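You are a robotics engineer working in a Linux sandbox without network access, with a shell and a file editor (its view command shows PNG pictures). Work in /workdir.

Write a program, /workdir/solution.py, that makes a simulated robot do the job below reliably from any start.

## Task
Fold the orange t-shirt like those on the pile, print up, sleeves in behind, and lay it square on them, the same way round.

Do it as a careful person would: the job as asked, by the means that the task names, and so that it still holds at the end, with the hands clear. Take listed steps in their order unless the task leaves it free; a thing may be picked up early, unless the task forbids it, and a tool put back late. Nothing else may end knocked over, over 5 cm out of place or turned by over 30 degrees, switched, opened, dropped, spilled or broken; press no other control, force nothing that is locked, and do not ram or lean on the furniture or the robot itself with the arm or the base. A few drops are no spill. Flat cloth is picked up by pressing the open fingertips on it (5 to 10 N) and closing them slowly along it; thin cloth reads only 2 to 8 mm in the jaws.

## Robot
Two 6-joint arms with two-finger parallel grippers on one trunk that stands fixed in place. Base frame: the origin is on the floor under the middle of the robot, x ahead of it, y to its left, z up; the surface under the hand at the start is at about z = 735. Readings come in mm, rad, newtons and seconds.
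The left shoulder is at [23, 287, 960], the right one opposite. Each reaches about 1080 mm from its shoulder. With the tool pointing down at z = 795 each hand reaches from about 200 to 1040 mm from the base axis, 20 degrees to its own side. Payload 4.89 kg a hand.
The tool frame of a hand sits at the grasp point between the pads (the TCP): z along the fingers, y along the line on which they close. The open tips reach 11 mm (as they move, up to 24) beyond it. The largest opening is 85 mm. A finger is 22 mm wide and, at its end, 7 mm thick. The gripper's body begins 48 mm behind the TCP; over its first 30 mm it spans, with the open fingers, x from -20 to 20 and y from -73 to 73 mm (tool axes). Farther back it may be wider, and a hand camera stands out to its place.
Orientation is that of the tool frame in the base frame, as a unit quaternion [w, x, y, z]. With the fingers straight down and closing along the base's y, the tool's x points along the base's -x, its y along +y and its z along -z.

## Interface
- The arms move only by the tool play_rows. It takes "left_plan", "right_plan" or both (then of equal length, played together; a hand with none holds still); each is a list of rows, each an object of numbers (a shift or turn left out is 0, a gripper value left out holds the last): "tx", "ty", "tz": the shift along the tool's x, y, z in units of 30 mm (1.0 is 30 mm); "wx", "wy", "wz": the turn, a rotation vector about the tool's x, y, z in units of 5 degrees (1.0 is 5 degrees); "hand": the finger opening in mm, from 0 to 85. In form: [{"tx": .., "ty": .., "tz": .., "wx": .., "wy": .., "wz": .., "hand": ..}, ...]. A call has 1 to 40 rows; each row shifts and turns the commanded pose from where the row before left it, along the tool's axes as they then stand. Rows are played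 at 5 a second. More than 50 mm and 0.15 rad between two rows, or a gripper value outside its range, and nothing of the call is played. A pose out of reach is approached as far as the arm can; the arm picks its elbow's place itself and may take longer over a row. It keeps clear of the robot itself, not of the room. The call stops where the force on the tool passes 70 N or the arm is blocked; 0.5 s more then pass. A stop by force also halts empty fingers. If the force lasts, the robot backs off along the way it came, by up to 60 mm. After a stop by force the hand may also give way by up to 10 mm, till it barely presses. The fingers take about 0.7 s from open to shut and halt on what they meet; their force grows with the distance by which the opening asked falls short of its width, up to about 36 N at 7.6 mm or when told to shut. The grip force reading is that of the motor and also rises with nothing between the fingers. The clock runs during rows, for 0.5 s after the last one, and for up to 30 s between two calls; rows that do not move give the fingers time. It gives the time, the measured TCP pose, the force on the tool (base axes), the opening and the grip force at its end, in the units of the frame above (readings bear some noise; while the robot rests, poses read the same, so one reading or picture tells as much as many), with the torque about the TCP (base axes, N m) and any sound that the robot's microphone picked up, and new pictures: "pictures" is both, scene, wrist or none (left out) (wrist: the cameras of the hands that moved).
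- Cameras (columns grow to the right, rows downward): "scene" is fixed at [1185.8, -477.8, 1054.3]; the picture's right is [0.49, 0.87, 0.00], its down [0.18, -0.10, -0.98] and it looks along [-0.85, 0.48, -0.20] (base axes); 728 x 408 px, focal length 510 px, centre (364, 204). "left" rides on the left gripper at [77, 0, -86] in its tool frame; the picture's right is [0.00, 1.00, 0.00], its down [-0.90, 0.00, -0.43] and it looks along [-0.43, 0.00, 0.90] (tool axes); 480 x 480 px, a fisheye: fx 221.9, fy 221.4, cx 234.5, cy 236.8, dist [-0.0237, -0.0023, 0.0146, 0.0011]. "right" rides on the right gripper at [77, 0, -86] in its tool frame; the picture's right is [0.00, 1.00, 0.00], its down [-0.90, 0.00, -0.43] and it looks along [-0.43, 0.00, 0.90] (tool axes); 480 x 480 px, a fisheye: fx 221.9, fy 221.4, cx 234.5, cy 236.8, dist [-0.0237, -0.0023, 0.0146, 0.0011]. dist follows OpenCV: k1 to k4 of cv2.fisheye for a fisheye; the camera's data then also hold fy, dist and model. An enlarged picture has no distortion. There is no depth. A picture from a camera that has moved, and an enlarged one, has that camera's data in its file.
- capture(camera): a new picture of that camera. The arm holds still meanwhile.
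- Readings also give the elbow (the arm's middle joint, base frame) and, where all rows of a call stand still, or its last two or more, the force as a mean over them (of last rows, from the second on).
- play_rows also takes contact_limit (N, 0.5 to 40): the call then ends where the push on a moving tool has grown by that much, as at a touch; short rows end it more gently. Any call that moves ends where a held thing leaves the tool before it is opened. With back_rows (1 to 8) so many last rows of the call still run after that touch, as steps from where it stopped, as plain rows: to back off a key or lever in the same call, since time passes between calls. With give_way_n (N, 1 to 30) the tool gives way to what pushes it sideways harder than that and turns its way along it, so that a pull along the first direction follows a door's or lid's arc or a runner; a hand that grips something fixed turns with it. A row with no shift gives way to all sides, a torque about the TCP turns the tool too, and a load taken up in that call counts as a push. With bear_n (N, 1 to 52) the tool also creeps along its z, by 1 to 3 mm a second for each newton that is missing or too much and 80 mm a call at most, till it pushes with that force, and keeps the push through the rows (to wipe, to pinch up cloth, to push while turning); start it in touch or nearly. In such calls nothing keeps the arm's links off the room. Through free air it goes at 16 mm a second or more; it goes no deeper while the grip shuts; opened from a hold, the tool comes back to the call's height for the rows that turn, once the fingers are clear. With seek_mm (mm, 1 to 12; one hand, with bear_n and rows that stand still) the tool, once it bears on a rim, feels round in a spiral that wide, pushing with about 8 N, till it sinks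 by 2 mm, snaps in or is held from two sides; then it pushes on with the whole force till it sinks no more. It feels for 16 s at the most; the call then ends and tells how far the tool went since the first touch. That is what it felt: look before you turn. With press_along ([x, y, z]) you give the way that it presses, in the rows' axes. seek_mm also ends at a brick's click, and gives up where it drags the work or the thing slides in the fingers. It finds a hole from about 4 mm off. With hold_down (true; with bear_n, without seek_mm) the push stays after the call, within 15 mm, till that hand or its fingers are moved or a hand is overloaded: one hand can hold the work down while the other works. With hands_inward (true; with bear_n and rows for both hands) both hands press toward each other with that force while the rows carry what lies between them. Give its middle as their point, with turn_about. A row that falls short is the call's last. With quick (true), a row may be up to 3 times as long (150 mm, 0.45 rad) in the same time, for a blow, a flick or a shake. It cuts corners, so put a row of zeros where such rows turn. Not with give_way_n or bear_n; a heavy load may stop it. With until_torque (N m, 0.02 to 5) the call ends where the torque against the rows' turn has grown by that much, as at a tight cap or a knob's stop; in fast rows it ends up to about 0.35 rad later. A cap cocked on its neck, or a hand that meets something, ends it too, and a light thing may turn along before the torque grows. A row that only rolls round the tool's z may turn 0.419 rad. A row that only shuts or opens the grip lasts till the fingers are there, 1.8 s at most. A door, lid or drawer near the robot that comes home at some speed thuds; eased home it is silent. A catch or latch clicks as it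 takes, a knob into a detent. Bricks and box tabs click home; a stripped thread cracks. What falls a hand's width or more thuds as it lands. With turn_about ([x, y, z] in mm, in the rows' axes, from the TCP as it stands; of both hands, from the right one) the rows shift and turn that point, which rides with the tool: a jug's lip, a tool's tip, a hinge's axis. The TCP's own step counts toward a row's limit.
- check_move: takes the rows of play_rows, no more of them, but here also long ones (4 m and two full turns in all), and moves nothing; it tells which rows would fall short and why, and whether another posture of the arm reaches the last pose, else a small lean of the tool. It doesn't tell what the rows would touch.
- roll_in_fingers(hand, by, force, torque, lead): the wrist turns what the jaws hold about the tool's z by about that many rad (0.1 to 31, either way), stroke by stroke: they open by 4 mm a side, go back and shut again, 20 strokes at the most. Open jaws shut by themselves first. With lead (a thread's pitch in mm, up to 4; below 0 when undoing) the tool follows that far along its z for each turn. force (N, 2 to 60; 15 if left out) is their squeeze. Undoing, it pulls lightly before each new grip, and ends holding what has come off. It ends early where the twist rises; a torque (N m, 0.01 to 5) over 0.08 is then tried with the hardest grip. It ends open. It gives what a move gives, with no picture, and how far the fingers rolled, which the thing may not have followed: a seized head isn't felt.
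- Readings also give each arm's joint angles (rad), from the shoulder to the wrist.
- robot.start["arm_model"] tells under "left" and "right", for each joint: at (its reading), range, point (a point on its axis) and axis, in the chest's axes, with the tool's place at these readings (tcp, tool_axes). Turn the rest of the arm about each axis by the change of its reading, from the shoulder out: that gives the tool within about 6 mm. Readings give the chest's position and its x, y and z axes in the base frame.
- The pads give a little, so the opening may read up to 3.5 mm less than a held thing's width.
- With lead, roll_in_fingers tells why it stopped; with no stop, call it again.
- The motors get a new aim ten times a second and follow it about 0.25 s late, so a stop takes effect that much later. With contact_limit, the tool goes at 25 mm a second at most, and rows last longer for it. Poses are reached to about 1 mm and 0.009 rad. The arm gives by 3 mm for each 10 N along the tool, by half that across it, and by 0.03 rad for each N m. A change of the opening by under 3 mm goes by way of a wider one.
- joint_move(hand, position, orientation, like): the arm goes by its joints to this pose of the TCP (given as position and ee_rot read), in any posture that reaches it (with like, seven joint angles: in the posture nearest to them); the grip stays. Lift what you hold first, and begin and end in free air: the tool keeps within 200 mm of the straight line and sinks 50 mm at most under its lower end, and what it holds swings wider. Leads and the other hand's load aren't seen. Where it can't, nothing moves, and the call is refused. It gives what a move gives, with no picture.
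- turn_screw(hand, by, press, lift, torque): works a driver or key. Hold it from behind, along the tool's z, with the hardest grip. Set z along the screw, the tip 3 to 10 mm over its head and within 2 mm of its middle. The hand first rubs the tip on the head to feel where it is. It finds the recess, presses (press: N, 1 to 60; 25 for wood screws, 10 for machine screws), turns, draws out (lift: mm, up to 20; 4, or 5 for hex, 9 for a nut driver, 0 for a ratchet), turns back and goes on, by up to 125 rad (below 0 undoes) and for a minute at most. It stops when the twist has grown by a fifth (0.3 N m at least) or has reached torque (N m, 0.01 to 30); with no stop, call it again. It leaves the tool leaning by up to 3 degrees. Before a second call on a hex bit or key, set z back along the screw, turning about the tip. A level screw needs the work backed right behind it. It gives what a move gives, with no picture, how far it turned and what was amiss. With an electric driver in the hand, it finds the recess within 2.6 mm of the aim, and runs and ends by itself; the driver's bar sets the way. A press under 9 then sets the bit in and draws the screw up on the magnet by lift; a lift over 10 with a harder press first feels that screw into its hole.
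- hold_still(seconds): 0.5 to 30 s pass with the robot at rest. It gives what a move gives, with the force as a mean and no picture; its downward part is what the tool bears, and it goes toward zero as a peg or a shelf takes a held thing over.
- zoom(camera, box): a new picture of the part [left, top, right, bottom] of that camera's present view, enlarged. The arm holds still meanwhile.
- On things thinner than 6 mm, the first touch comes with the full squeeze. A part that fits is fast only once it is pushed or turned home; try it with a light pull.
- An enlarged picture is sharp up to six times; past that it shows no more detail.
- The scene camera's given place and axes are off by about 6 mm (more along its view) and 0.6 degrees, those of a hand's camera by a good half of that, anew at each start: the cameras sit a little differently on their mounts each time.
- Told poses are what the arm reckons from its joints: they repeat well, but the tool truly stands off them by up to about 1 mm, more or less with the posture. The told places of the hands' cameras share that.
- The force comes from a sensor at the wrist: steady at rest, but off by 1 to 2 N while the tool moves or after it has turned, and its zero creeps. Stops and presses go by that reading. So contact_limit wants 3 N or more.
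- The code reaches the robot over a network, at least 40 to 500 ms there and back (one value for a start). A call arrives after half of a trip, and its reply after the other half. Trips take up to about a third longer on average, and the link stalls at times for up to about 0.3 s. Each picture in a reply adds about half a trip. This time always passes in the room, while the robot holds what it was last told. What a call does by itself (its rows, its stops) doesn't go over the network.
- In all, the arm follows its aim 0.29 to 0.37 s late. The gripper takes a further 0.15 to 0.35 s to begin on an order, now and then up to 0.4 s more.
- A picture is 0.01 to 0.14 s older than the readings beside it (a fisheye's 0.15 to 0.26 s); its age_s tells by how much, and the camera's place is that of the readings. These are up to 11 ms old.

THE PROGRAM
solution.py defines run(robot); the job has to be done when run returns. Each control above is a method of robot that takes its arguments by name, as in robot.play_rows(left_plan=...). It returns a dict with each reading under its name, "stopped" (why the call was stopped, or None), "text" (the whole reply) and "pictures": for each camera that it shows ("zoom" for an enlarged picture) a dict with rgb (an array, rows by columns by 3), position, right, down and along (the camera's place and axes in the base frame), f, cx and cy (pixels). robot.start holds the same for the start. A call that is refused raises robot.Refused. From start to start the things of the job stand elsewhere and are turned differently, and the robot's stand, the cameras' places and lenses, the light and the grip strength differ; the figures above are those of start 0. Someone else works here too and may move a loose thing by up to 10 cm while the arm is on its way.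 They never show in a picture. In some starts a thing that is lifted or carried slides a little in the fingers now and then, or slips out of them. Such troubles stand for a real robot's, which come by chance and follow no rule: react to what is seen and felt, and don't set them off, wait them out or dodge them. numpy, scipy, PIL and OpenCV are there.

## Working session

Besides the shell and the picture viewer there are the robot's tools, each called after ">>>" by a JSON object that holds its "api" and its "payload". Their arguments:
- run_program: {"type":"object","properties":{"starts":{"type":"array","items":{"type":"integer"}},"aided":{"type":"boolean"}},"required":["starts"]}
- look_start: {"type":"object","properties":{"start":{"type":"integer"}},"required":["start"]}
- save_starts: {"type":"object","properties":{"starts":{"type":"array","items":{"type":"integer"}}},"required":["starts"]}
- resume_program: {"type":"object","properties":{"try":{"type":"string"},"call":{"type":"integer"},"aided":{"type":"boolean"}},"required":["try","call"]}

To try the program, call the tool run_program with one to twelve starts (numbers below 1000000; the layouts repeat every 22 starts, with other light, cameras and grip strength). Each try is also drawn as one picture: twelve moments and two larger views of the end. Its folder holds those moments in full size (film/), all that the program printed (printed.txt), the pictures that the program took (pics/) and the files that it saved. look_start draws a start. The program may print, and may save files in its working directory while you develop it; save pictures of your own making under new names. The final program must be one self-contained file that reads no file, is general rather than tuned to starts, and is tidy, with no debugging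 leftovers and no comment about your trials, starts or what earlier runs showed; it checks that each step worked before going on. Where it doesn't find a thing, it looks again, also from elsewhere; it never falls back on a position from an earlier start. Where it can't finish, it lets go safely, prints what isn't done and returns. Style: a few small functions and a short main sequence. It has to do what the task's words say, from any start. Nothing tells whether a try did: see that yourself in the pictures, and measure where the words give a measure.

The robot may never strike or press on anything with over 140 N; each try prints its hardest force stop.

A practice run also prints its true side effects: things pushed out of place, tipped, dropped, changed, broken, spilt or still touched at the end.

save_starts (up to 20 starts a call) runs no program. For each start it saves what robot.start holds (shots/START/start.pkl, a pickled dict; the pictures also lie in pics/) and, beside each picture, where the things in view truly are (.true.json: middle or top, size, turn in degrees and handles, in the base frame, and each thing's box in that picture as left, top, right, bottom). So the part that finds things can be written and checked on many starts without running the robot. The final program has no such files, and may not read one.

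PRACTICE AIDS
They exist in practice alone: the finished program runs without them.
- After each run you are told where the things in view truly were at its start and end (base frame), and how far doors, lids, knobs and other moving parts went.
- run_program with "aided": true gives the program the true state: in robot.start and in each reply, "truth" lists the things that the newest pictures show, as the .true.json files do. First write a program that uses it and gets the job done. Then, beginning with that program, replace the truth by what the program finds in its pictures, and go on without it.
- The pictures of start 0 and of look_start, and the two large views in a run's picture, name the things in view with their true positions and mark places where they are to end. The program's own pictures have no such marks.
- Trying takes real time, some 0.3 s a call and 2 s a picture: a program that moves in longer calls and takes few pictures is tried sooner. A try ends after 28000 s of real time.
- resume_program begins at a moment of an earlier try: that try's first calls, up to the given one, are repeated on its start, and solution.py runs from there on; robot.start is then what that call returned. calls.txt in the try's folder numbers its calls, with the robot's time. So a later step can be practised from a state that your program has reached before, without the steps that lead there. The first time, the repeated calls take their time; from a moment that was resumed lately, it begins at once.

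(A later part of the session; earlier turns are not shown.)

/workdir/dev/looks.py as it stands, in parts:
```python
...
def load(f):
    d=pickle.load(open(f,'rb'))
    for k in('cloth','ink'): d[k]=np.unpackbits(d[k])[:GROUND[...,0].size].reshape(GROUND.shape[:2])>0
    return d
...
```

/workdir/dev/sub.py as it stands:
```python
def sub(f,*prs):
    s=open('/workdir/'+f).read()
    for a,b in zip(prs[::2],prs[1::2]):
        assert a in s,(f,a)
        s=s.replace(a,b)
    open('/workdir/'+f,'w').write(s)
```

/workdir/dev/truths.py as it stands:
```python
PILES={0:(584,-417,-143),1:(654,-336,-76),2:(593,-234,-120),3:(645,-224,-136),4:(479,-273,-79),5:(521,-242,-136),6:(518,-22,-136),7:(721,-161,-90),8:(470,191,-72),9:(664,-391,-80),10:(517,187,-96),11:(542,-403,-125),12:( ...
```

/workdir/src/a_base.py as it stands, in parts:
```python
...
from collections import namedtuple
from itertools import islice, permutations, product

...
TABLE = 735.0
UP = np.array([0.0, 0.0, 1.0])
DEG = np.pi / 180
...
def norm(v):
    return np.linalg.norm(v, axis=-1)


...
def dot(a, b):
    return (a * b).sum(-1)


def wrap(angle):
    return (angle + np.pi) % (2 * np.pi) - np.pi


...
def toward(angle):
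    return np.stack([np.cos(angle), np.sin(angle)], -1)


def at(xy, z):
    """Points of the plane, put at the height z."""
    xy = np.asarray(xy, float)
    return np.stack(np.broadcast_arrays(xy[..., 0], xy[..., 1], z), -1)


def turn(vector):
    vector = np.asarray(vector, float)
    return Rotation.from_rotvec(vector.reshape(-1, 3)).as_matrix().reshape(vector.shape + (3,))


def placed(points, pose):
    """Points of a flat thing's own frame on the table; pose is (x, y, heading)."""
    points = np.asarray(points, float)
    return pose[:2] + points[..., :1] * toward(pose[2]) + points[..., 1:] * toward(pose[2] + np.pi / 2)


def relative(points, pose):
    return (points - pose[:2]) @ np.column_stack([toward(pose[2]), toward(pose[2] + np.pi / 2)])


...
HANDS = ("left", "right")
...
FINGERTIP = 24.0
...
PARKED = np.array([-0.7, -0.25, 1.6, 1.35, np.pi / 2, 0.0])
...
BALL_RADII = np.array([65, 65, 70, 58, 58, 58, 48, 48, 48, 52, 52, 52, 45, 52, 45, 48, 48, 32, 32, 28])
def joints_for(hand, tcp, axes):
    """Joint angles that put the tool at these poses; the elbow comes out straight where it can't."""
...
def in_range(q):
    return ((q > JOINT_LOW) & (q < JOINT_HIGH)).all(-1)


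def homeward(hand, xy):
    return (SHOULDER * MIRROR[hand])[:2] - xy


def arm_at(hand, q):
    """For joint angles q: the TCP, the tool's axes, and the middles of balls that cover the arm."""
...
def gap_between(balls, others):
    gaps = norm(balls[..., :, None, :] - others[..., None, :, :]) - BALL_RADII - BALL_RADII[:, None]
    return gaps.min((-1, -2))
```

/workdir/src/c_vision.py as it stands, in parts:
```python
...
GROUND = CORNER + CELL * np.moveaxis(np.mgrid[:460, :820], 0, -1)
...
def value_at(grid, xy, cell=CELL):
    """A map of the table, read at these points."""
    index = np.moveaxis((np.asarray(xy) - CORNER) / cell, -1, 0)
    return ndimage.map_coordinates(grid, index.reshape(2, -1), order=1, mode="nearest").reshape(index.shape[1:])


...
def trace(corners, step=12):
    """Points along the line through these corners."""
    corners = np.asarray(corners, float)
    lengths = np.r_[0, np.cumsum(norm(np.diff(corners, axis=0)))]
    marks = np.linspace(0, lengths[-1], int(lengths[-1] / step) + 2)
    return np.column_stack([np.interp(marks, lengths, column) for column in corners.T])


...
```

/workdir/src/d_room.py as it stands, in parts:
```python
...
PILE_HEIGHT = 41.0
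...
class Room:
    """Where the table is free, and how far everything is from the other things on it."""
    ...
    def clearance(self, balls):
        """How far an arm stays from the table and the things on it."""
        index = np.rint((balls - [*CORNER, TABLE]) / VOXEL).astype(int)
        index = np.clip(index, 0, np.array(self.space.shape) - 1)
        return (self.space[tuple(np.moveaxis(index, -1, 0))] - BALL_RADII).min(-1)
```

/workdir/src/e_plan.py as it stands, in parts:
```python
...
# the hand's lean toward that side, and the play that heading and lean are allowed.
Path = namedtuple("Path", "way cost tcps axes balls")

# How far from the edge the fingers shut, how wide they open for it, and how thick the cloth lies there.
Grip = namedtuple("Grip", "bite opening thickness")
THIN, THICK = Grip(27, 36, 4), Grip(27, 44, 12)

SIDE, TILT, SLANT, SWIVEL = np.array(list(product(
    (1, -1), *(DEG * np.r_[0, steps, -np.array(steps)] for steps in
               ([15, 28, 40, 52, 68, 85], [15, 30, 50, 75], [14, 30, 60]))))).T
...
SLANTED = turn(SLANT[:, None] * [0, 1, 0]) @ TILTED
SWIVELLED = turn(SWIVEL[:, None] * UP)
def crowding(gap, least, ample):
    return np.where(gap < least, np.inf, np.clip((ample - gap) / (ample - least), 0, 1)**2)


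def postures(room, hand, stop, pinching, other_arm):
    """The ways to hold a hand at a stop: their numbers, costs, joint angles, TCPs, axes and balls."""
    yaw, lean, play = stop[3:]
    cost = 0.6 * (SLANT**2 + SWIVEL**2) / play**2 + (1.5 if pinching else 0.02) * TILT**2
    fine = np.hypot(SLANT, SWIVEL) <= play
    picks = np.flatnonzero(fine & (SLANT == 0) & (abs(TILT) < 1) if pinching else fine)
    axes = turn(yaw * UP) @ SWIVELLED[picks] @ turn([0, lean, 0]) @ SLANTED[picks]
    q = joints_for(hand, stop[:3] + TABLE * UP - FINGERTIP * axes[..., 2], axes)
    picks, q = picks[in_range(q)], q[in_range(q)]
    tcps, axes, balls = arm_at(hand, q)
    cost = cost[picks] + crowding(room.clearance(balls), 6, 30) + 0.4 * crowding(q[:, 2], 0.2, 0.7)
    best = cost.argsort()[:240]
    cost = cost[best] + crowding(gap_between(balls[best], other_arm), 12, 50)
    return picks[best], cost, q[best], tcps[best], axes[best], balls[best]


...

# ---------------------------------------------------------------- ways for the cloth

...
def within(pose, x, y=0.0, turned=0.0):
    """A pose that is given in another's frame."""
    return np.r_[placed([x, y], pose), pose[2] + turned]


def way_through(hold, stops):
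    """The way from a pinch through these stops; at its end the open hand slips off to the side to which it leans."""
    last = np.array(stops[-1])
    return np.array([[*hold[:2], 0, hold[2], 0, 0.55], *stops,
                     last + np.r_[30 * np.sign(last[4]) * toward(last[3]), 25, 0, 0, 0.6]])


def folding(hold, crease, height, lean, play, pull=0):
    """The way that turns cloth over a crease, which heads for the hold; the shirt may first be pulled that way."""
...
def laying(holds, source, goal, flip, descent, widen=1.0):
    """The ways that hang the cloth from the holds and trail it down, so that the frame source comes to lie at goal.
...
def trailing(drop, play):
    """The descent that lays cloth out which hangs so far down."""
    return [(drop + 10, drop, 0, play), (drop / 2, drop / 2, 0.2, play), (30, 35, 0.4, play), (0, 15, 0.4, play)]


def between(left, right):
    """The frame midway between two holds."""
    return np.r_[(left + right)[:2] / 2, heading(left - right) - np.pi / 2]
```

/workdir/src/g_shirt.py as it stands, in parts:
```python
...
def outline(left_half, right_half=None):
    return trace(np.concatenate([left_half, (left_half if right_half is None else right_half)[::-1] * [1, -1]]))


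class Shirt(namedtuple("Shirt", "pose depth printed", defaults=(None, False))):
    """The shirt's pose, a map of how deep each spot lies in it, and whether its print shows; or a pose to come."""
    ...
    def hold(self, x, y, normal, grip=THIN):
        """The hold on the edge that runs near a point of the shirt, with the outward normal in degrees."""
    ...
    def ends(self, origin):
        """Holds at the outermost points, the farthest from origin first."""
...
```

```bash
cd /workdir; python3 - <<'E'
s=open('src/e_plan.py').read()
a=s.index('def postures(');b=s.index('# ---------------------------------------------------------------- ways for the cloth')
s=s[:a]+'''def postures(room, hand, stop, pinching, other_arm=None):
    """The ways to hold a hand at a stop: their numbers, costs, joint angles, TCPs, axes and balls."""
    yaw, lean, play = stop[3:]
    cost = 0.6 * (SLANT**2 + SWIVEL**2) / play**2 + (1.5 if pinching else 0.02) * TILT**2
    fine = np.hypot(SLANT, SWIVEL) <= play
    picks = np.flatnonzero(fine & (SLANT == 0) & (abs(TILT) < 1) if pinching else fine)
    axes = turn(yaw * UP) @ SWIVELLED[picks] @ turn([0, lean, 0]) @ SLANTED[picks]
    q = joints_for(hand, stop[:3] + TABLE * UP - FINGERTIP * axes[..., 2], axes)
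    picks, q = picks[in_range(q)], q[in_range(q)]
    tcps, axes, balls = arm_at(hand, q)
    cost = cost[picks] + crowding(room.clearance(balls), 6, 30) + 0.4 * crowding(q[:, 2], 0.2, 0.7)
    if pinching:
        cost += 3 * crowding(value_at(room.open, stop[:2] + np.outer([-5, 40], toward(yaw))).min(), -6, 30)
    if other_arm is None:
        other_arm = arm_at(HANDS[hand == "left"], PARKED)[2]
    best = cost.argsort()[:240]
    cost = cost[best] + crowding(gap_between(balls[best], other_arm), 12, 50)
    return picks[best], cost, q[best], tcps[best], axes[best], balls[best]


def path_for(room, hand, way, beside=None):
    """The easiest chain of postures for one hand along a way, beside the other hand's path; None if there is none."""
    layers, links = [], []
    for i, stop in enumerate(way):
        picks, cost, q, *poses = postures(room, hand, stop, i == 0, beside.balls[i] if beside else None)
        if layers:
            last_picks, last_cost, last_q = layers[-1][:3]
            jumps = abs(q[:, None] - last_q)
            tilts = (TILT[picks, None] - TILT[last_picks]) / stop[5]
            steps = np.where((SIDE[picks, None] == SIDE[last_picks]) & (jumps.max(-1) < 1.2),
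                             last_cost + 0.1 * (jumps**2).sum(-1) + 0.6 * tilts**2, np.inf)
            links.append(steps.argmin(1))
            cost = cost + steps.min(1)
        if not np.isfinite(cost).any():
            return None
        layers.append((picks, cost, q, *poses))
    chain = [cost.argmin()]
    for link in links[::-1]:
        chain.insert(0, link[chain[0]])
    return Path(way, cost.min(), *(np.array([layer[k][i] for layer, i in zip(layers, chain)]) for k in (3, 4, 5)))


def total(costs):
    """The sum of costs; those after an infinite one are not worked out."""
    result = 0
    for result in accumulate(costs):
        if result == np.inf:
            break
    return result


def strain(room, hands, ways, stops=(0, -2)):
    """How hard it is for the hands to get to where their ways begin and end."""
    return total(postures(room, hand, way[i], i == 0)[1].min(initial=np.inf)
                 if norm(homeward(hand, way[:, :2])).max() < 1100 else np.inf
                 for i in stops for hand, way in zip(stops and hands, ways))


def effort(room, options, stops=(0, -2)):
    """A quick guess at the cost of the first option that the hands can manage."""
    costs = (option.cost + min(strain(room, hands, option.ways, stops) for hands in permutations(HANDS))
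             for option in options)
    return next(filter(np.isfinite, costs), np.inf)


def plans(room, options, enough=5):
    """The first few options that the hands can manage, as (cost, paths, outcome), the easiest first."""
    found = []
    for option in islice(options, 500):
        for hands in permutations(HANDS, len(option.ways)):
            if option.cost == np.inf or strain(room, hands, option.ways) == np.inf:
                continue
            paths = [path_for(room, hands[0], option.ways[0])]
            if paths[0] and hands[1:]:
                paths.append(path_for(room, hands[1], option.ways[1], paths[0]))
            if all(paths):
                found.append((option.cost + sum(path.cost for path in paths), dict(zip(hands, paths)), option.outcome))
        if len(found) >= enough:
            break
    return sorted(found, key=first)


def first(items):
    return items[0]


def sites(room, left_half, jobs, margin, spacing=40):
    """Poses at which a shape lies on open table, with their costs, the most promising first.

    Each job lists the points that one hand is going to have to reach, and those for the other hand.
    """
    footprint = np.concatenate([trace([point, point * [1, -1]], 70) for point in trace(left_half, 45)])
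    spots = GROUND[::8, ::8][room.open[::8, ::8] > 0]
    poses, costs = [], []
    for angle in np.arange(0, 360, 6) * DEG:
        points = spots[:, None, None, None] + placed(jobs, np.r_[0, 0, angle])
        far = [crowding(1070 - norm(homeward(hand, points)).max(-1), 0, 300) for hand in HANDS]
        cost = (far[0] + far[1][..., ::-1]).min(-1).sum(-1)
        near = spots[cost < np.inf]
        spare = value_at(room.open, near[:, None] + placed(footprint, np.r_[0, 0, angle])).min(-1)
        costs.append(3 * crowding(spare, margin, margin + 60) + 2 * cost[cost < np.inf])
        poses.append(at(near, angle))
    poses, costs = np.concatenate(poses), np.concatenate(costs)
    while costs.min(initial=np.inf) < np.inf:
        pose = poses[costs.argmin()]
        yield costs.min(), pose
        costs[np.maximum(norm(poses[:, :2] - pose[:2]), 200 * abs(wrap(poses[:, 2] - pose[2]))) < spacing] = np.inf


'''.replace('stops and hands','hands')+s[b:]
s=s.replace('''Path = namedtuple("Path", "way cost tcps axes balls")
''','''Path = namedtuple("Path", "way cost tcps axes balls")

# One way or two that are gone together, what speaks against them, and the pose at which they leave the shirt.
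Option = namedtuple("Option", "cost ways outcome")
''')
open('src/e_plan.py','w').write(s)
exec(open('/workdir/dev/sub.py').read())
sub('src/a_base.py','import islice,','import accumulate, islice,',
'''    gaps = norm(balls[..., :, None, :] - others[..., None, :, :]) - BALL_RADII - BALL_RADII[:, None]
    return gaps.min((-1, -2))''','''    squares = dot(balls, balls)[..., None] + dot(others, others)[..., None, :] - 2 * balls @ np.swapaxes(others, -1, -2)
    return (np.sqrt(abs(squares)) - BALL_RADII - BALL_RADII[:, None]).min((-1, -2))''')
E
cat > src/i_fold.py <<'E'
# ---------------------------------------------------------------- ways to fold the shirt

CREASE = np.array([[219.0, 112.0], [-238.0, 85.0]])


def side_folds(shirt, side):
    """Turn one side of the shirt, with its sleeve, over onto its back."""
    crease = between(*placed(CREASE * [1, side], shirt.pose)[::-side])
    for (x, y), low in product(((101, 266), (80, 252)), (-216, -185, -155, -125)):
        ways = [folding(shirt.hold(x, y * side, 105 * side), crease, 26, 0.85, 1.4),
                folding(shirt.hold(low, 168 * side, 90 * side), crease, 18, 0.65, 0.9)]
        yield Option((101 - x) / 10 + (low + 216) / 20, ways, shirt.pose)


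def half_folds(room, shirt):
    """Turn the hem up behind the collar."""
    holds = [shirt.hold(-238, y, 180, THICK) for y in (66, -66)]
    hem = relative(between(*holds)[:2], shirt.pose)[0] - THICK.bite
    crease = within(shirt.pose, (hem + 218) / 2, 0, np.pi)
    for pull in (0, 70, 110, 150, 195, 245):
        pack = within(shirt.pose, 112 - pull)
        cost = pull / 100 + 5 * crowding(value_at(room.open, placed(outline(PACK), pack)).min(), -40, 50)
        yield Option(cost, [folding(hold, crease, 34, 0.6, 1.3, pull) for hold in holds], pack)


def fold_edge(pack):
    return [pack.hold(PACK[-1, 0], y, 180, THICK) for y in (68, -68)]


def carries(room, pack):
    """Hang the pack from its fold and lay it on the pile the other side up."""
    holds = fold_edge(pack)
    drop, level = PACK[2, 0] - PACK[-1, 0] - THICK.bite, PILE_HEIGHT
    source = np.r_[between(*holds)[:2], pack.pose[2] + np.pi]
    goal = within(room.pile, PACK[-1, 0] + THICK.bite, 0, np.pi)
    for short in (12, 24, 36, 48):
        descent = [(drop - 15 - short, level + drop + 12, 0.35, 1), (drop - 35 - short, level + drop - 20, 0.45, 1),
                   (0.4 * drop, level + 0.58 * drop, 0.6, 0.8), (0, level + 22, 0.7, 0.8)]
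        for ways in laying(holds, source, goal, True, descent):
            yield Option(short / 4, ways, room.pile)


def turns(room, pack):
    """Drag the pack round to where it can be taken up for the pile."""
    holds = fold_edge(pack)
    for cost, site in sites(room, PACK, [[[[-92, 68]], [[-92, -68]]]], 10):
        spin = wrap(site[2] - pack.pose[2])
        if abs(spin) > 2.2 or abs(wrap(site[2] - room.pile[2])) < 0.7:
            continue
        site = np.r_[site[:2], pack.pose[2] + spin]
        poses = [*np.linspace(pack.pose, within(site, 50), 6), site]
        if min(value_at(room.open, placed(outline(PACK), pose)).min() for pose in poses[2:]) > 0:
            ways = [way_through(hold, [[*placed(relative(hold[:2], pack.pose), pose), 24, pose[2] + np.pi, 0.5, 1]
                                       for pose in poses]) for hold in holds]
            if effort(room, [Option(0, ways, site)]) < np.inf:
                for then in plans(room, carries(room, Shirt(site)), 1)[:1]:
                    yield Option(cost + abs(spin) + then[0], ways, site)


E
cat > src/h_spread.py <<'E'
# ---------------------------------------------------------------- ways to spread the shirt out

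SLEEVE_TOPS = np.array([[168.0, 220.0], [168.0, -220.0]])


def trails(room, ends):
    """Hang the shirt from one of these ends and trail it out, where the two hands can get at both its tips."""
    tips = np.array([[0, 0, 0], [2 * THIN.bite - DIAGONAL, 0, np.pi]])
    cone = [[50, 20], [-225, 95], [-455, 130], [-535, 80]]
    places = ((effort(room, [Option(cost, [np.array([pinch_at(within(site, *tip))]) for tip in tips], site)], [0]), site)
              for cost, site in sites(room, cone, [tips[:, None, :2]], 0))
    places = list(islice((place for place in places if place[0] < np.inf), 30))
    for (rank, end), (cost, site) in product(enumerate(ends), places):
        ways = next(laying([end], end, site, np.cos(site[2] - end[2]) < 0, trailing(DIAGONAL - 25, 1.6)))
        yield Option(cost + 3 * rank, ways, site)


def stretches(room, ends):
    """Hang the shirt between two ends and lay it out."""
    span = norm((ends[0] - ends[1])[:2])
    widen = np.clip(510 / span, 1, 1.04)
    shape = [[15, widen * span / 2 + 40], [-100, 250], [-235, 190], [-375, 150]]
    for cost, site in sites(room, shape, [[[[-60, 240]], [[-350, -80]]], [[[-60, -240]], [[-350, 80]]]], -10):
        for holds in (ends, ends[::-1]):
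            yield Option(cost, next(laying(holds, between(*holds), site, False, trailing(370, 1.3), widen)), site)


def spreads(shirt, places, flip):
    """Hang the shirt from the tops of its sleeves and lay it flat at one of these places."""
    holds = [shirt.hold(x, y, np.sign(y) * 35) for x, y in SLEEVE_TOPS]
    widen = np.clip(410 / norm((holds[0] - holds[1])[:2]), 1, 1.09)
    for cost, site in places:
        for ways in laying(holds, between(*holds), within(site, 150), flip, trailing(420, 1.3), widen):
            yield Option(cost, ways, site)


def folding_places(room):
    """Poses of the flat shirt at which the hands can make all its folds, with their costs."""
    def costs(shirt):
        yield effort(room, side_folds(shirt, -1))
        yield effort(room, side_folds(shirt, 1))
        yield effort(room, half_folds(room, shirt))
        yield effort(room, spreads(shirt, [(0, shirt.pose)], False), [-2])
        yield min(effort(room, spreads(shirt, [(0, shirt.pose)], False), [0]), 5)

    job = np.array([[[90, 228], [90, -8]], [[-155, 141], [-155, 40]]])
    places = []
    for cost, site in islice(sites(room, FLAT, [job, job * [1, -1]], -15, 20), 500):
        places.append((cost / 2 + total(costs(Shirt(site))), site))
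    return sorted((place for place in places if place[0] < np.inf), key=first)


E
cat > dev/load.py <<'E'
import pickle,glob,time,sys
for _f in sorted(glob.glob('/workdir/src/*.py')): exec(compile(open(_f).read(),_f,'exec'))
exec(open('/workdir/dev/truths.py').read())
def views(s): return pickle.load(open(glob.glob(f'/workdir/runs/02[12]_start{s}/views.pkl')[0],'rb'))
def true_pile(s):
    T=np.array(PILES[s%22],float);T[2]=(T[2]+90)*DEG;return T
def grid(ims,n,out='/workdir/v/a.png'):
    ims=list(ims)+[ims[0]*0]*(-len(ims)%n);cv2.imwrite(out,np.vstack([np.hstack(ims[i:i+n]) for i in range(0,len(ims),n)]))
def rooms():
    R=pickle.load(open('/workdir/dev/rooms.pkl','rb'));o={}
    for s in R: o[s]=Room.__new__(Room);o[s].__dict__=R[s]
    return o
def why(room,hand,way):
    print(hand,[int(np.isfinite(postures(room,hand,s,i==0)[1]).sum()) for i,s in enumerate(way)],path_for(room,hand,way) is not None)
def explain(room,gen,n=1):
    for o in islice(gen,n):
        for w in o.ways:
            print('    way',w[0,:2].round(),'->',w[-2,:2].round(),'open',value_at(room.open, w[0, :2] + np.outer([-5, 40], toward(w[0, 3]))).min().round())
            for h in HANDS: print('      ',end='');why(room,h,w)
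        print('   =',o.cost,[round(p[0],1) for p in plans(room,[o])])
f3=lambda s:np.r_[s[:2],wrap(s[2])/DEG].round().astype(int).tolist()
P3=lambda x,y,a:np.array([x,y,a*DEG])
E
cat > /tmp/f1.py <<'E'
exec(open('/workdir/dev/load.py').read());R=rooms();out={}
for s in map(int,sys.argv[1:]):
    r=R[s];t=time.time();P=folding_places(r);out[s]=P;t=time.time()-t
    best={}
    for c,p in P: best.setdefault(int(round(wrap(p[2])/DEG/45))*45,[]).append(c)
    rng=np.random.default_rng(0);ok=np.zeros(3,int)
    for k in range(8 if P else 0):
        sh=Shirt(P[0][1]+rng.normal(size=3)*[10,8,.03])
        ok+=[bool(plans(r,g,1)) for g in (side_folds(sh,1),side_folds(sh,-1),half_folds(r,sh))]
    print(s,len(P),[(round(c),f3(p)) for c,p in P[:1]],{k:(round(v[0]),len(v)) for k,v in sorted(best.items())},ok,f'{t:.0f}s',flush=True)
    pickle.dump(P,open(f'/tmp/P{s}.pkl','wb'))
E
cat > dev/par.sh <<'E'
export OMP_NUM_THREADS=1 OPENBLAS_NUM_THREADS=1; python3 $1 $(seq 0 10) > /tmp/o1 2>&1 & python3 $1 $(seq 11 21) >/tmp/o2 2>&1; wait; cat /tmp/o1 /tmp/o2
E
sh dev/par.sh /tmp/f1.py
```

```text
0 116 [(8, [810, -170, -18])] {-45: (8, 8), 0: (8, 87), 45: (9, 21)} [8 8 8] 28s
1 421 [(1, [730, -10, 0])] {-180: (3, 29), -135: (6, 4), -90: (5, 34), -45: (5, 24), 0: (1, 143), 45: (3, 55), 90: (4, 43), 135: (4, 28), 180: (3, 61)} [8 8 8] 33s
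2 65 [(9, [910, 10, -12])] {-45: (13, 6), 0: (9, 58), 45: (22, 1)} [7 8 8] 11s
3 48 [(7, [850, 10, -24])] {-45: (7, 13), 0: (8, 35)} [8 8 8] 7s
4 363 [(1, [550, 70, 156])] {-180: (6, 9), -135: (11, 1), -90: (4, 12), -45: (2, 82), 0: (2, 91), 45: (9, 8), 90: (4, 40), 135: (1, 78), 180: (2, 42)} [8 8 8] 40s
5 225 [(5, [870, -10, 6])] {-135: (13, 8), -45: (6, 57), 0: (5, 96), 45: (5, 36), 90: (7, 12), 135: (6, 16)} [8 6 8] 27s
6 53 [(6, [770, 170, 108])] {-45: (11, 2), 0: (6, 48), 90: (6, 3)} [8 7 0] 24s
7 87 [(6, [850, 110, -12])] {-45: (18, 1), 0: (6, 69), 45: (14, 5), 90: (10, 12)} [8 8 8] 8s
8 31 [(5, [770, 290, 96])] {45: (24, 1), 90: (5, 30)} [8 8 1] 27s
9 273 [(3, [730, -90, 0])] {-180: (5, 14), -135: (13, 4), -90: (5, 23), -45: (6, 27), 0: (3, 84), 45: (7, 38), 90: (6, 38), 135: (7, 8), 180: (5, 37)} [8 8 8] 39s
10 14 [(9, [830, 250, 90])] {0: (15, 2), 90: (9, 12)} [8 6 0] 17s
11 99 [(6, [850, -130, 0])] {-135: (15, 1), -45: (8, 13), 0: (6, 70), 45: (8, 15)} [8 8 8] 28s
12 209 [(4, [850, -10, 12])] {-180: (7, 13), -45: (11, 12), 0: (4, 141), 45: (7, 32), 90: (10, 6), 180: (7, 5)} [8 8 8] 24s
13 262 [(3, [830, 50, 12])] {-135: (10, 6), -90: (4, 34), -45: (4, 64), 0: (3, 84), 45: (4, 56), 90: (6, 16), 135: (9, 2)} [8 4 8] 27s
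14 47 [(6, [810, 50, -24])] {-45: (6, 21), 0: (10, 24), 45: (16, 1), 135: (13, 1)} [8 8 8] 13s
15 66 [(6, [730, 110, -180])] {-180: (6, 11), 0: (9, 10), 45: (9, 18), 90: (11, 14), 180: (6, 13)} [8 8 8] 11s
16 163 [(4, [790, 30, -24])] {-90: (12, 3), -45: (4, 49), 0: (6, 107), 45: (13, 4)} [8 8 8] 25s
17 249 [(4, [850, 10, 12])] {-135: (9, 13), -90: (13, 1), -45: (5, 59), 0: (4, 103), 45: (5, 37), 90: (7, 10), 135: (5, 26)} [8 8 8] 31s
18 89 [(10, [810, 70, -36])] {-45: (10, 18), 0: (11, 71)} [7 8 8] 26s
19 61 [(9, [830, -130, -18])] {-45: (11, 2), 0: (9, 50), 45: (15, 9)} [8 8 8] 16s
20 468 [(0, [530, 50, 162])] {-180: (0, 36), -135: (5, 1), -90: (2, 14), -45: (1, 79), 0: (1, 132), 45: (2, 17), 90: (2, 30), 135: (0, 78), 180: (0, 81)} [8 8 8] 44s
21 137 [(5, [850, -10, 12])] {-180: (8, 8), -45: (14, 4), 0: (5, 86), 45: (8, 26), 90: (11, 7), 180: (8, 6)} [8 7 8] 18s
```

```bash
cd /workdir; cat > /tmp/f3.py <<'E'
exec(open('/workdir/dev/load.py').read());R=rooms()
for s,p in [(8,(770,290,96)),(10,(830,250,90)),(6,(770,170,108))]:
    room=R[s];sh=Shirt(P3(*p));print(s,p)
    for o in list(half_folds(room,sh))[2:]:
        for hands in permutations(HANDS):
            st=strain(room,hands,o.ways)
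            if st==np.inf: continue
            res=[]
            for k in (0,1):
                a=path_for(room,hands[k],o.ways[k])
                res.append(a and [int(np.isfinite(postures(room,hands[1-k],x,i==0,a.balls[i])[1]).sum()) for i,x in enumerate(o.ways[1-k])])
            print('  ',round(o.cost,1),f3(o.outcome),hands,round(st,1),res)
for s,p,k in [(8,(850,240,6),1),(8,(850,240,6),-1),(8,(850,240,6),2),(8,(850,240,6),0),(10,(880,200,0),1),(10,(880,200,0),-1),(10,(880,200,0),2),(10,(880,200,0),0)]:
    room=R[s];sh=Shirt(P3(*p));print(s,p,k)
    explain(room,spreads(sh,[(0,sh.pose)],False) if k==0 else list(half_folds(room,sh))[3:] if k==2 else list(side_folds(sh,k))[2:])
E
python3 /tmp/f3.py
```

```text
8 (770, 290, 96)
   1.1 [770, 292, 96] ('right', 'left') 0.2 [[0, 19, 6, 19, 23, 42, 81, 117, 135, 153], [8, 116, 59, 59, 89, 114, 141, 78, 25, 74]]
   1.5 [774, 252, 96] ('right', 'left') 0.1 [[0, 21, 6, 16, 20, 41, 71, 125, 140, 161], [8, 56, 52, 53, 87, 109, 130, 90, 33, 97]]
   2.0 [779, 207, 96] ('left', 'right') 0.6 [[0, 33, 35, 19, 14, 21, 32, 16, 5, 5], [1, 38, 50, 53, 13, 0, 0, 7, 25, 104]]
   2.0 [779, 207, 96] ('right', 'left') 0.1 [[0, 41, 59, 44, 22, 36, 56, 114, 134, 149], [8, 59, 50, 53, 82, 97, 120, 102, 35, 119]]
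   2.4 [784, 158, 96] ('left', 'right') 0.3 [[0, 28, 36, 17, 10, 16, 35, 23, 11, 25], [1, 39, 53, 57, 15, 0, 0, 0, 1, 40]]
   2.4 [784, 158, 96] ('right', 'left') 0.0 [[0, 44, 45, 48, 24, 32, 62, 105, 122, 147], [8, 59, 6, 5, 87, 98, 103, 112, 35, 132]]
10 (830, 250, 90)
   1.1 [830, 252, 90] ('right', 'left') 0.4 [[0, 15, 20, 10, 19, 26, 75, 105, 143, 124], [3, 51, 51, 58, 89, 120, 132, 65, 21, 48]]
   1.5 [830, 212, 90] ('right', 'left') 0.3 [[0, 14, 2, 10, 22, 26, 79, 94, 131, 127], [3, 48, 11, 3, 27, 27, 57, 26, 9, 27]]
   2.0 [830, 167, 90] ('right', 'left') 0.2 [[0, 14, 0, 18, 25, 24, 51, 101, 127, 115], [3, 49, 5, 3, 25, 29, 44, 29, 9, 31]]
   2.4 [830, 117, 90] ('left', 'right') 0.5 [[0, 35, 46, 30, 25, 38, 45, 27, 11, 15], [1, 44, 59, 72, 25, 0, 0, 0, 36, 50]]
   2.4 [830, 117, 90] ('right', 'left') 0.2 [[0, 39, 15, 36, 21, 21, 44, 65, 96, 120], [3, 1, 10, 0, 25, 27, 36, 36, 11, 35]]
6 (770, 170, 108)
   1.1 [769, 172, 108] ('left', 'right') 0.2 [[0, 17, 27, 31, 5, 9, 31, 17, 10, 26], [0, 23, 31, 35, 11, 9, 0, 0, 0, 0]]
   1.1 [769, 172, 108] ('right', 'left') 0.1 [[0, 74, 43, 70, 39, 46, 93, 97, 117, 109], [2, 4, 24, 13, 30, 105, 110, 98, 59, 129]]
   1.5 [782, 134, 108] ('left', 'right') 0.2 [[0, 25, 31, 19, 9, 15, 37, 32, 21, 37], [0, 26, 30, 41, 52, 11, 0, 0, 0, 0]]
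   1.5 [782, 134, 108] ('right', 'left') 0.1 [[0, 71, 21, 52, 46, 46, 93, 95, 117, 108], [7, 47, 114, 38, 31, 75, 89, 89, 72, 117]]
   2.0 [796, 91, 108] ('left', 'right') 0.1 [[0, 21, 52, 34, 10, 10, 26, 33, 23, 48], [0, 26, 21, 36, 52, 9, 0, 0, 0, 0]]
   2.0 [796, 91, 108] ('right', 'left') 0.1 [[0, 71, 0, 30, 57, 28, 58, 82, 72, 102], [7, 126, 158, 119, 104, 81, 155, 160, 122, 170]]
   2.5 [811, 44, 108] ('left', 'right') 0.1 [[0, 23, 55, 46, 14, 8, 24, 39, 29, 57], [0, 26, 10, 30, 59, 9, 7, 0, 0, 0]]
8 (850, 240, 6) 1
    way [932. 490.] -> [976. 225.] open 292.0
      left [35, 240, 240, 240, 240, 240, 153, 227] True
      right [0, 0, 0, 0, 0, 0, 0, 0] False
    way [681. 364.] -> [698. 263.] open 122.0
      left [57, 240, 240, 240, 240, 240, 186, 240] True
      right [3, 81, 126, 161, 168, 152, 92, 240] True
   = 3.05 [np.float64(7.0)]
8 (850, 240, 6) -1
    way [982.  13.] -> [970. 281.] open -8.0
      left [0, 221, 240, 240, 240, 240, 210, 240] False
      right [0, 144, 141, 66, 0, 0, 0, 0] False
    way [711.  84.] -> [706. 185.] open 65.0
      left [51, 240, 240, 240, 240, 240, 164, 240] True
      right [37, 195, 197, 176, 142, 90, 61, 208] True
   = 3.05 []
8 (850, 240, 6) 2
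    way [633. 284.] -> [899. 311.] open 15.0
      left [29, 240, 240, 240, 240, 240, 240, 240, 240, 240] True
      right [13, 240, 240, 240, 240, 240, 95, 5, 0, 0] False
    way [647. 152.] -> [913. 180.] open -7.0
      left [0, 240, 240, 240, 240, 240, 240, 240, 211, 240] False
      right [0, 240, 240, 240, 240, 240, 189, 77, 19, 36] False
   = 1.5 []
8 (850, 240, 6) 0
    way [974. 459.] -> [978. 460.] open 227.0
      left [45, 240, 240, 240, 240, 240, 240, 240, 188, 240] True
      right [0, 0, 0, 18, 148, 165, 0, 0, 0, 0] False
    way [1016.   52.] -> [1021.   52.] open 49.0
      left [0, 213, 240, 240, 240, 240, 240, 80, 36, 59] False
      right [1, 196, 240, 240, 240, 240, 240, 70, 12, 4] True
   = 0 [np.float64(3.5)]
10 (880, 200, 0) 1
    way [988. 440.] -> [1004.  172.] open 291.0
      left [27, 240, 240, 240, 240, 209, 120, 178] True
      right [0, 0, 0, 0, 0, 0, 0, 0] False
    way [725. 341.] -> [731. 239.] open 64.0
      left [59, 240, 240, 240, 240, 240, 150, 240] True
      right [1, 58, 108, 153, 166, 151, 93, 240] True
   = 3.05 []
10 (880, 200, 0) -1
    way [988. -40.] -> [1004.  228.] open -2.0
      left [8, 164, 240, 240, 240, 240, 174, 240] True
      right [12, 178, 167, 77, 0, 0, 0, 0] False
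    way [725.  59.] -> [731. 161.] open 94.0
      left [47, 240, 240, 240, 240, 240, 142, 240] True
      right [39, 199, 204, 174, 139, 83, 48, 194] True
   = 3.05 []
10 (880, 200, 0) 2
    way [669. 266.] -> [936. 266.] open -17.0
      left [0, 240, 240, 240, 240, 240, 240, 240, 203, 240] False
      right [0, 240, 240, 240, 240, 230, 94, 7, 0, 0] False
    way [669. 134.] -> [936. 134.] open -10.0
      left [0, 240, 240, 240, 240, 240, 240, 240, 149, 227] False
      right [0, 240, 240, 240, 240, 240, 195, 93, 31, 52] False
   = 1.5 []
10 (880, 200, 0) 0
    way [1026.  405.] -> [1030.  405.] open 346.0
      left [22, 240, 240, 240, 240, 240, 240, 185, 118, 166] True
      right [0, 0, 0, 13, 120, 149, 0, 0, 0, 0] False
    way [1026.   -5.] -> [1030.   -5.] open 49.0
      left [0, 158, 240, 240, 240, 240, 240, 36, 3, 2] False
      right [5, 213, 240, 240, 240, 240, 240, 101, 32, 39] True
   = 0 [np.float64(2.7)]
```

```bash
cd /workdir; python3 - <<'E'
exec(open('/workdir/dev/sub.py').read())
sub('src/e_plan.py','''            paths = [path_for(room, hands[0], option.ways[0])]
            if paths[0] and hands[1:]:
                paths.append(path_for(room, hands[1], option.ways[1], paths[0]))
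            if all(paths):
                found.append((option.cost + sum(path.cost for path in paths), dict(zip(hands, paths)), option.outcome))
''','''            for order in permutations(zip(hands, option.ways)):
                paths, path = {}, None
                for hand, way in order:
                    paths[hand] = path = path_for(room, hand, way, path) if all(paths.values()) else None
                if path:
                    found.append((option.cost + sum(path.cost for path in paths.values()), paths, option.outcome))
''','def plans(room, options, enough=5):','def plans(room, options, enough=12):')
s=open('src/h_spread.py').read()
s+='''def sideways_spreads(room, shirt):
    """Lay the shirt where the hands can change sleeves, and so get it print down to where it can be folded."""
    def finish(site, flip):
        return min(map(first, plans(room, spreads(Shirt(site), room.places[:6], flip), 1)), default=np.inf)

    for cost, site in sites(room, FLAT[[2, 4, 5, 7, 8]] * 0.9, [[[[145, 206]], [[145, -206]]]], -40):
        for flip in (False, True):
            for option in spreads(shirt, [(cost, site)] * int(abs(np.cos(site[2])) < 0.6), flip):
                if effort(room, spreads(Shirt(site), [(0, site)], False)) < np.inf and plans(room, [option], 1):
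                    yield option._replace(cost=cost + finish(site, shirt.printed != flip))


'''
open('src/h_spread.py','w').write(s)
E
cat > /tmp/f4.py <<'E'
exec(open('/workdir/dev/load.py').read());R=rooms()
def b(P): return (round(P[0][0]),f3(P[0][2])) if P else None
for s in map(int,sys.argv[1:]):
    r=R[s];t=time.time();r.places=pickle.load(open(f'/tmp/P{s}.pkl','rb'))[:40]
    T=plans(r,trails(r,[np.r_[r.places[0][1][:2],1.]]));site=T[0][2]
    S=plans(r,stretches(r,[site,within(site,-480,0,np.pi)]))
    print(s,'trail',b(T),'stretch',b(S),f'{time.time()-t:.0f}s')
    if S:
      for sg in (1,-1):
        # held sleeve at +sg side; pose of shirt in stretch frame
        A,B=placed([[0,sg*275],[-335,-sg*135]],S[0][2])[::sg]
        for l,rr in ((B,A),):
          pose=within(between(l,rr),-120)
          for pr in (0,1):
            t=time.time();sh=Shirt(pose,None,pr);F=plans(r,spreads(sh,r.places,pr))
            print('    ',f3(pose),pr,b(F),'' if F else ('side',b(plans(r,sideways_spreads(r,sh),4))),f'{time.time()-t:.0f}s',flush=True)
E
timeout 570 sh dev/par.sh /tmp/f4.py || cat /tmp/o1 /tmp/o2
```

```text
Traceback (most recent call last):
  File "/tmp/f4.py", line 5, in <module>
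    T=plans(r,trails(r,[np.r_[r.places[0][1][:2],1.]]));site=T[0][2]
  File "/workdir/src/e_plan.py", line 95, in plans
    for option in islice(options, 500):
                  ~~~~~~^^^^^^^^^^^^^^
  File "/workdir/src/h_spread.py", line 12, in trails
    places = list(islice((place for place in places if place[0] < np.inf), 30))
  File "/workdir/src/h_spread.py", line 12, in <genexpr>
    places = list(islice((place for place in places if place[0] < np.inf), 30))
                                             ^^^^^^
  File "/workdir/src/h_spread.py", line 10, in <genexpr>
    places = ((effort(room, [Option(cost, [np.array([pinch_at(within(site, *tip))]) for tip in tips], site)], [0]), site)
                                                     ^^^^^^^^
NameError: name 'pinch_at' is not defined
Traceback (most recent call last):
  File "/tmp/f4.py", line 5, in <module>
    T=plans(r,trails(r,[np.r_[r.places[0][1][:2],1.]]));site=T[0][2]
  File "/workdir/src/e_plan.py", line 95, in plans
    for option in islice(options, 500):
                  ~~~~~~^^^^^^^^^^^^^^
  File "/workdir/src/h_spread.py", line 12, in trails
    places = list(islice((place for place in places if place[0] < np.inf), 30))
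  File "/workdir/src/h_spread.py", line 12, in <genexpr>
    places = list(islice((place for place in places if place[0] < np.inf), 30))
                                             ^^^^^^
  File "/workdir/src/h_spread.py", line 10, in <genexpr>
    places = ((effort(room, [Option(cost, [np.array([pinch_at(within(site, *tip))]) for tip in tips], site)], [0]), site)
                                                     ^^^^^^^^
NameError: name 'pinch_at' is not defined
```

```bash
cd /workdir; python3 - <<'E'
exec(open('/workdir/dev/sub.py').read())
sub('src/e_plan.py','''def way_through(hold, stops):''','''def pinch_at(hold):
    return np.array([[*hold[:2], 0, hold[2], 0, 0.55]])


def way_through(hold, stops):''','np.array([[*hold[:2], 0, hold[2], 0, 0.55], *stops,','np.array([*pinch_at(hold), *stops,')
sub('src/h_spread.py','np.array([pinch_at(within(site, *tip))])','pinch_at(within(site, *tip))')
E
timeout 570 sh dev/par.sh /tmp/f4.py || cat /tmp/o1 /tmp/o2
```

```text
0 trail (0, [890, -490, -72]) stretch (2, [990, -30, 24]) 5s
     [924, -66, 165] 0 (13, [870, -90, 12])  13s
     [924, -66, 165] 1 (9, [870, -90, 12])  2s
     [919, -55, -117] 0 None ('side', (18, [710, -110, -120])) 11s
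     [919, -55, -117] 1 (10, [870, -90, 12])  3s
1 trail (1, [890, -210, -60]) stretch (1, [510, 90, -180]) 6s
     [585, 96, -39] 0 (2, [730, -10, 0])  4s
     [585, 96, -39] 1 (4, [710, 70, -180])  41s
     [585, 84, 39] 0 (2, [730, -10, 0])  3s
     [585, 84, 39] 1 (4, [730, -10, 0])  16s
2 trail (1, [850, 130, 102]) stretch (3, [1070, 10, 0]) 4s
     [995, 4, 141] 0 None ('side', (19, [750, 10, -120])) 11s
     [995, 4, 141] 1 (12, [910, 10, -6])  2s
     [995, 16, -141] 0 None ('side', (19, [810, -110, 108])) 10s
     [995, 16, -141] 1 (12, [910, 10, -6])  2s
3 trail (1, [990, -290, -60]) stretch (4, [1070, 70, 0]) 4s
     [995, 64, 141] 0 None ('side', (16, [770, 70, -120])) 5s
     [995, 64, 141] 1 (9, [850, 10, -24])  2s
     [995, 76, -141] 0 None ('side', (17, [770, 70, -120])) 5s
     [995, 76, -141] 1 (9, [850, 10, -24])  2s
4 trail (0, [710, 130, 102]) stretch (1, [590, 270, 84]) 7s
     [588, 195, -135] 0 (2, [550, 70, 156])  3s
     [588, 195, -135] 1 (2, [650, 10, -18])  6s
     [576, 196, -57] 0 (3, [650, 10, -18])  7s
     [576, 196, -57] 1 (3, [550, 70, 156])  5s
5 trail (1, [790, 150, 102]) stretch (2, [1030, 10, 6]) 4s
     [956, -4, 147] 0 None ('side', (9, [750, 10, -120])) 7s
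     [956, -4, 147] 1 (6, [870, -10, 6])  2s
     [955, 8, -135] 0 None ('side', (9, [790, -70, 108])) 6s
     [955, 8, -135] 1 (6, [870, -10, 6])  2s
6 trail (0, [790, -110, -96]) stretch (2, [990, 170, -12]) 5s
     [916, 180, 129] 0 None ('side', (16, [770, -130, 72])) 44s
     [916, 180, 129] 1 (8, [850, 210, -12])  2s
     [918, 191, -153] 0 None ('side', (16, [770, -130, 72])) 75s
     [918, 191, -153] 1 (8, [850, 210, -12])  2s
7 trail (2, [950, -30, -60]) stretch (5, [590, 250, -180]) 8s
     [665, 256, -39] 0 (9, [830, 110, -12])  2s
     [665, 256, -39] 1 (14, [810, 230, 72])  2s
     [665, 244, 39] 0 (11, [830, 110, -12])  2s
     [665, 244, 39] 1 (17, [810, 230, 72])  5s
8 trail (0, [730, 90, -90]) stretch (3, [330, 570, 174]) 5s
     [405, 568, -45] 0 None ('side', (16, [770, 210, -84])) 63s
     [405, 568, -45] 1 (10, [770, 290, 96])  3s
     [404, 556, 33] 0 None ('side', (16, [770, 210, -84])) 59s
     [404, 556, 33] 1 (9, [770, 290, 96])  4s
9 trail (0, [550, 290, 120]) stretch (2, [510, 10, -180]) 7s
     [585, 16, -39] 0 (5, [730, -90, 0])  2s
     [585, 16, -39] 1 (7, [690, 10, 174])  8s
     [585, 4, 39] 0 (4, [730, -90, 0])  3s
     [585, 4, 39] 1 (5, [730, -90, 0])  10s
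10 trail (0, [790, 30, -96]) stretch (5, [1070, 250, -12]) 5s
     [996, 260, 129] 0 (11, [830, 250, 90])  4s
     [996, 260, 129] 1 None ('side', (17, [790, 130, -96])) 40s
11 trail (0, [870, -490, -78]) stretch (2, [1010, -110, 6]) 4s
     [936, -124, 147] 0 (13, [850, -130, 0])  4s
     [936, -124, 147] 1 (8, [850, -130, 0])  2s
     [935, -112, -135] 0 None ('side', (14, [690, -130, -120])) 9s
     [935, -112, -135] 1 (8, [850, -130, 0])  2s
12 trail (0, [670, 330, 102]) stretch (2, [970, 30, 12]) 5s
     [898, 9, 153] 0 None ('side', (10, [790, 170, -84])) 35s
     [898, 9, 153] 1 (5, [850, -10, 12])  3s
     [896, 20, -129] 0 None ('side', (12, [790, 170, -84])) 13s
     [896, 20, -129] 1 (7, [850, -10, 12])  2s
13 trail (0, [750, -270, -96]) stretch (1, [990, 70, 6]) 5s
     [916, 56, 147] 0 (6, [790, -190, -84])  3s
     [916, 56, 147] 1 (5, [810, 50, 18])  2s
     [915, 68, -135] 0 (6, [790, -190, -84])  2s
     [915, 68, -135] 1 (5, [810, 50, 18])  2s
14 trail (1, [810, -210, -96]) stretch (3, [1010, 150, 12]) 6s
     [938, 129, 153] 0 None ('side', (11, [810, 90, -108])) 7s
     [938, 129, 153] 1 (7, [810, 50, -24])  2s
     [936, 140, -129] 0 None ('side', (13, [770, 110, -108])) 9s
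     [936, 140, -129] 1 (7, [810, 50, -24])  3s
15 trail (1, [570, -150, -108]) stretch (3, [550, 170, -180]) 9s
     [625, 176, -39] 0 (11, [790, 130, 24])  3s
     [625, 176, -39] 1 (8, [730, 110, -180])  2s
     [625, 164, 39] 0 (11, [790, 130, 24])  4s
     [625, 164, 39] 1 (9, [730, 110, -180])  2s
16 trail (1, [850, -150, -96]) stretch (2, [1010, 90, 0]) 5s
     [935, 84, 141] 0 None ('side', (9, [750, 90, -108])) 7s
     [935, 84, 141] 1 (5, [790, 30, -24])  2s
     [935, 96, -141] 0 None ('side', (9, [750, 90, -108])) 20s
     [935, 96, -141] 1 (5, [790, 30, -24])  2s
17 trail (1, [870, -370, -72]) stretch (1, [1010, 30, 6]) 4s
     [936, 16, 147] 0 None ('side', (9, [770, 10, -120])) 6s
     [936, 16, 147] 1 (5, [850, 10, 12])  2s
     [935, 28, -135] 0 None ('side', (9, [750, -30, 120])) 4s
     [935, 28, -135] 1 (5, [850, 10, 12])  2s
18 trail (1, [830, -190, -96]) stretch (3, [1050, 130, 0]) 4s
     [975, 124, 141] 0 None ('side', None) 22s
     [975, 124, 141] 1 (11, [810, 70, -36])  2s
     [975, 136, -141] 0 None ('side', None) 32s
     [975, 136, -141] 1 (11, [810, 70, -36])  2s
19 trail (1, [910, -470, -72]) stretch (3, [1050, -50, 12]) 4s
     [978, -71, 153] 0 None ('side', None) 20s
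     [978, -71, 153] 1 (11, [830, -130, -18])  2s
     [976, -60, -129] 0 None ('side', None) 4s
     [976, -60, -129] 1 (11, [830, -130, -18])  3s
20 trail (0, [530, 270, 120]) stretch (1, [370, 90, 174]) 7s
     [445, 88, -45] 0 (2, [530, 50, 162])  9s
     [445, 88, -45] 1 (1, [530, 50, 162])  5s
     [444, 76, 33] 0 (3, [530, 50, 168])  10s
     [444, 76, 33] 1 (1, [530, 70, 174])  4s
21 trail (0, [650, -170, -108]) stretch (3, [610, 50, -180]) 6s
     [685, 56, -39] 0 (7, [850, -10, 12])  3s
     [685, 56, -39] 1 (10, [790, 50, -180])  10s
     [685, 44, 39] 0 (7, [850, -10, 12])  2s
     [685, 44, 39] 1 (10, [790, 50, -180])  16s
```

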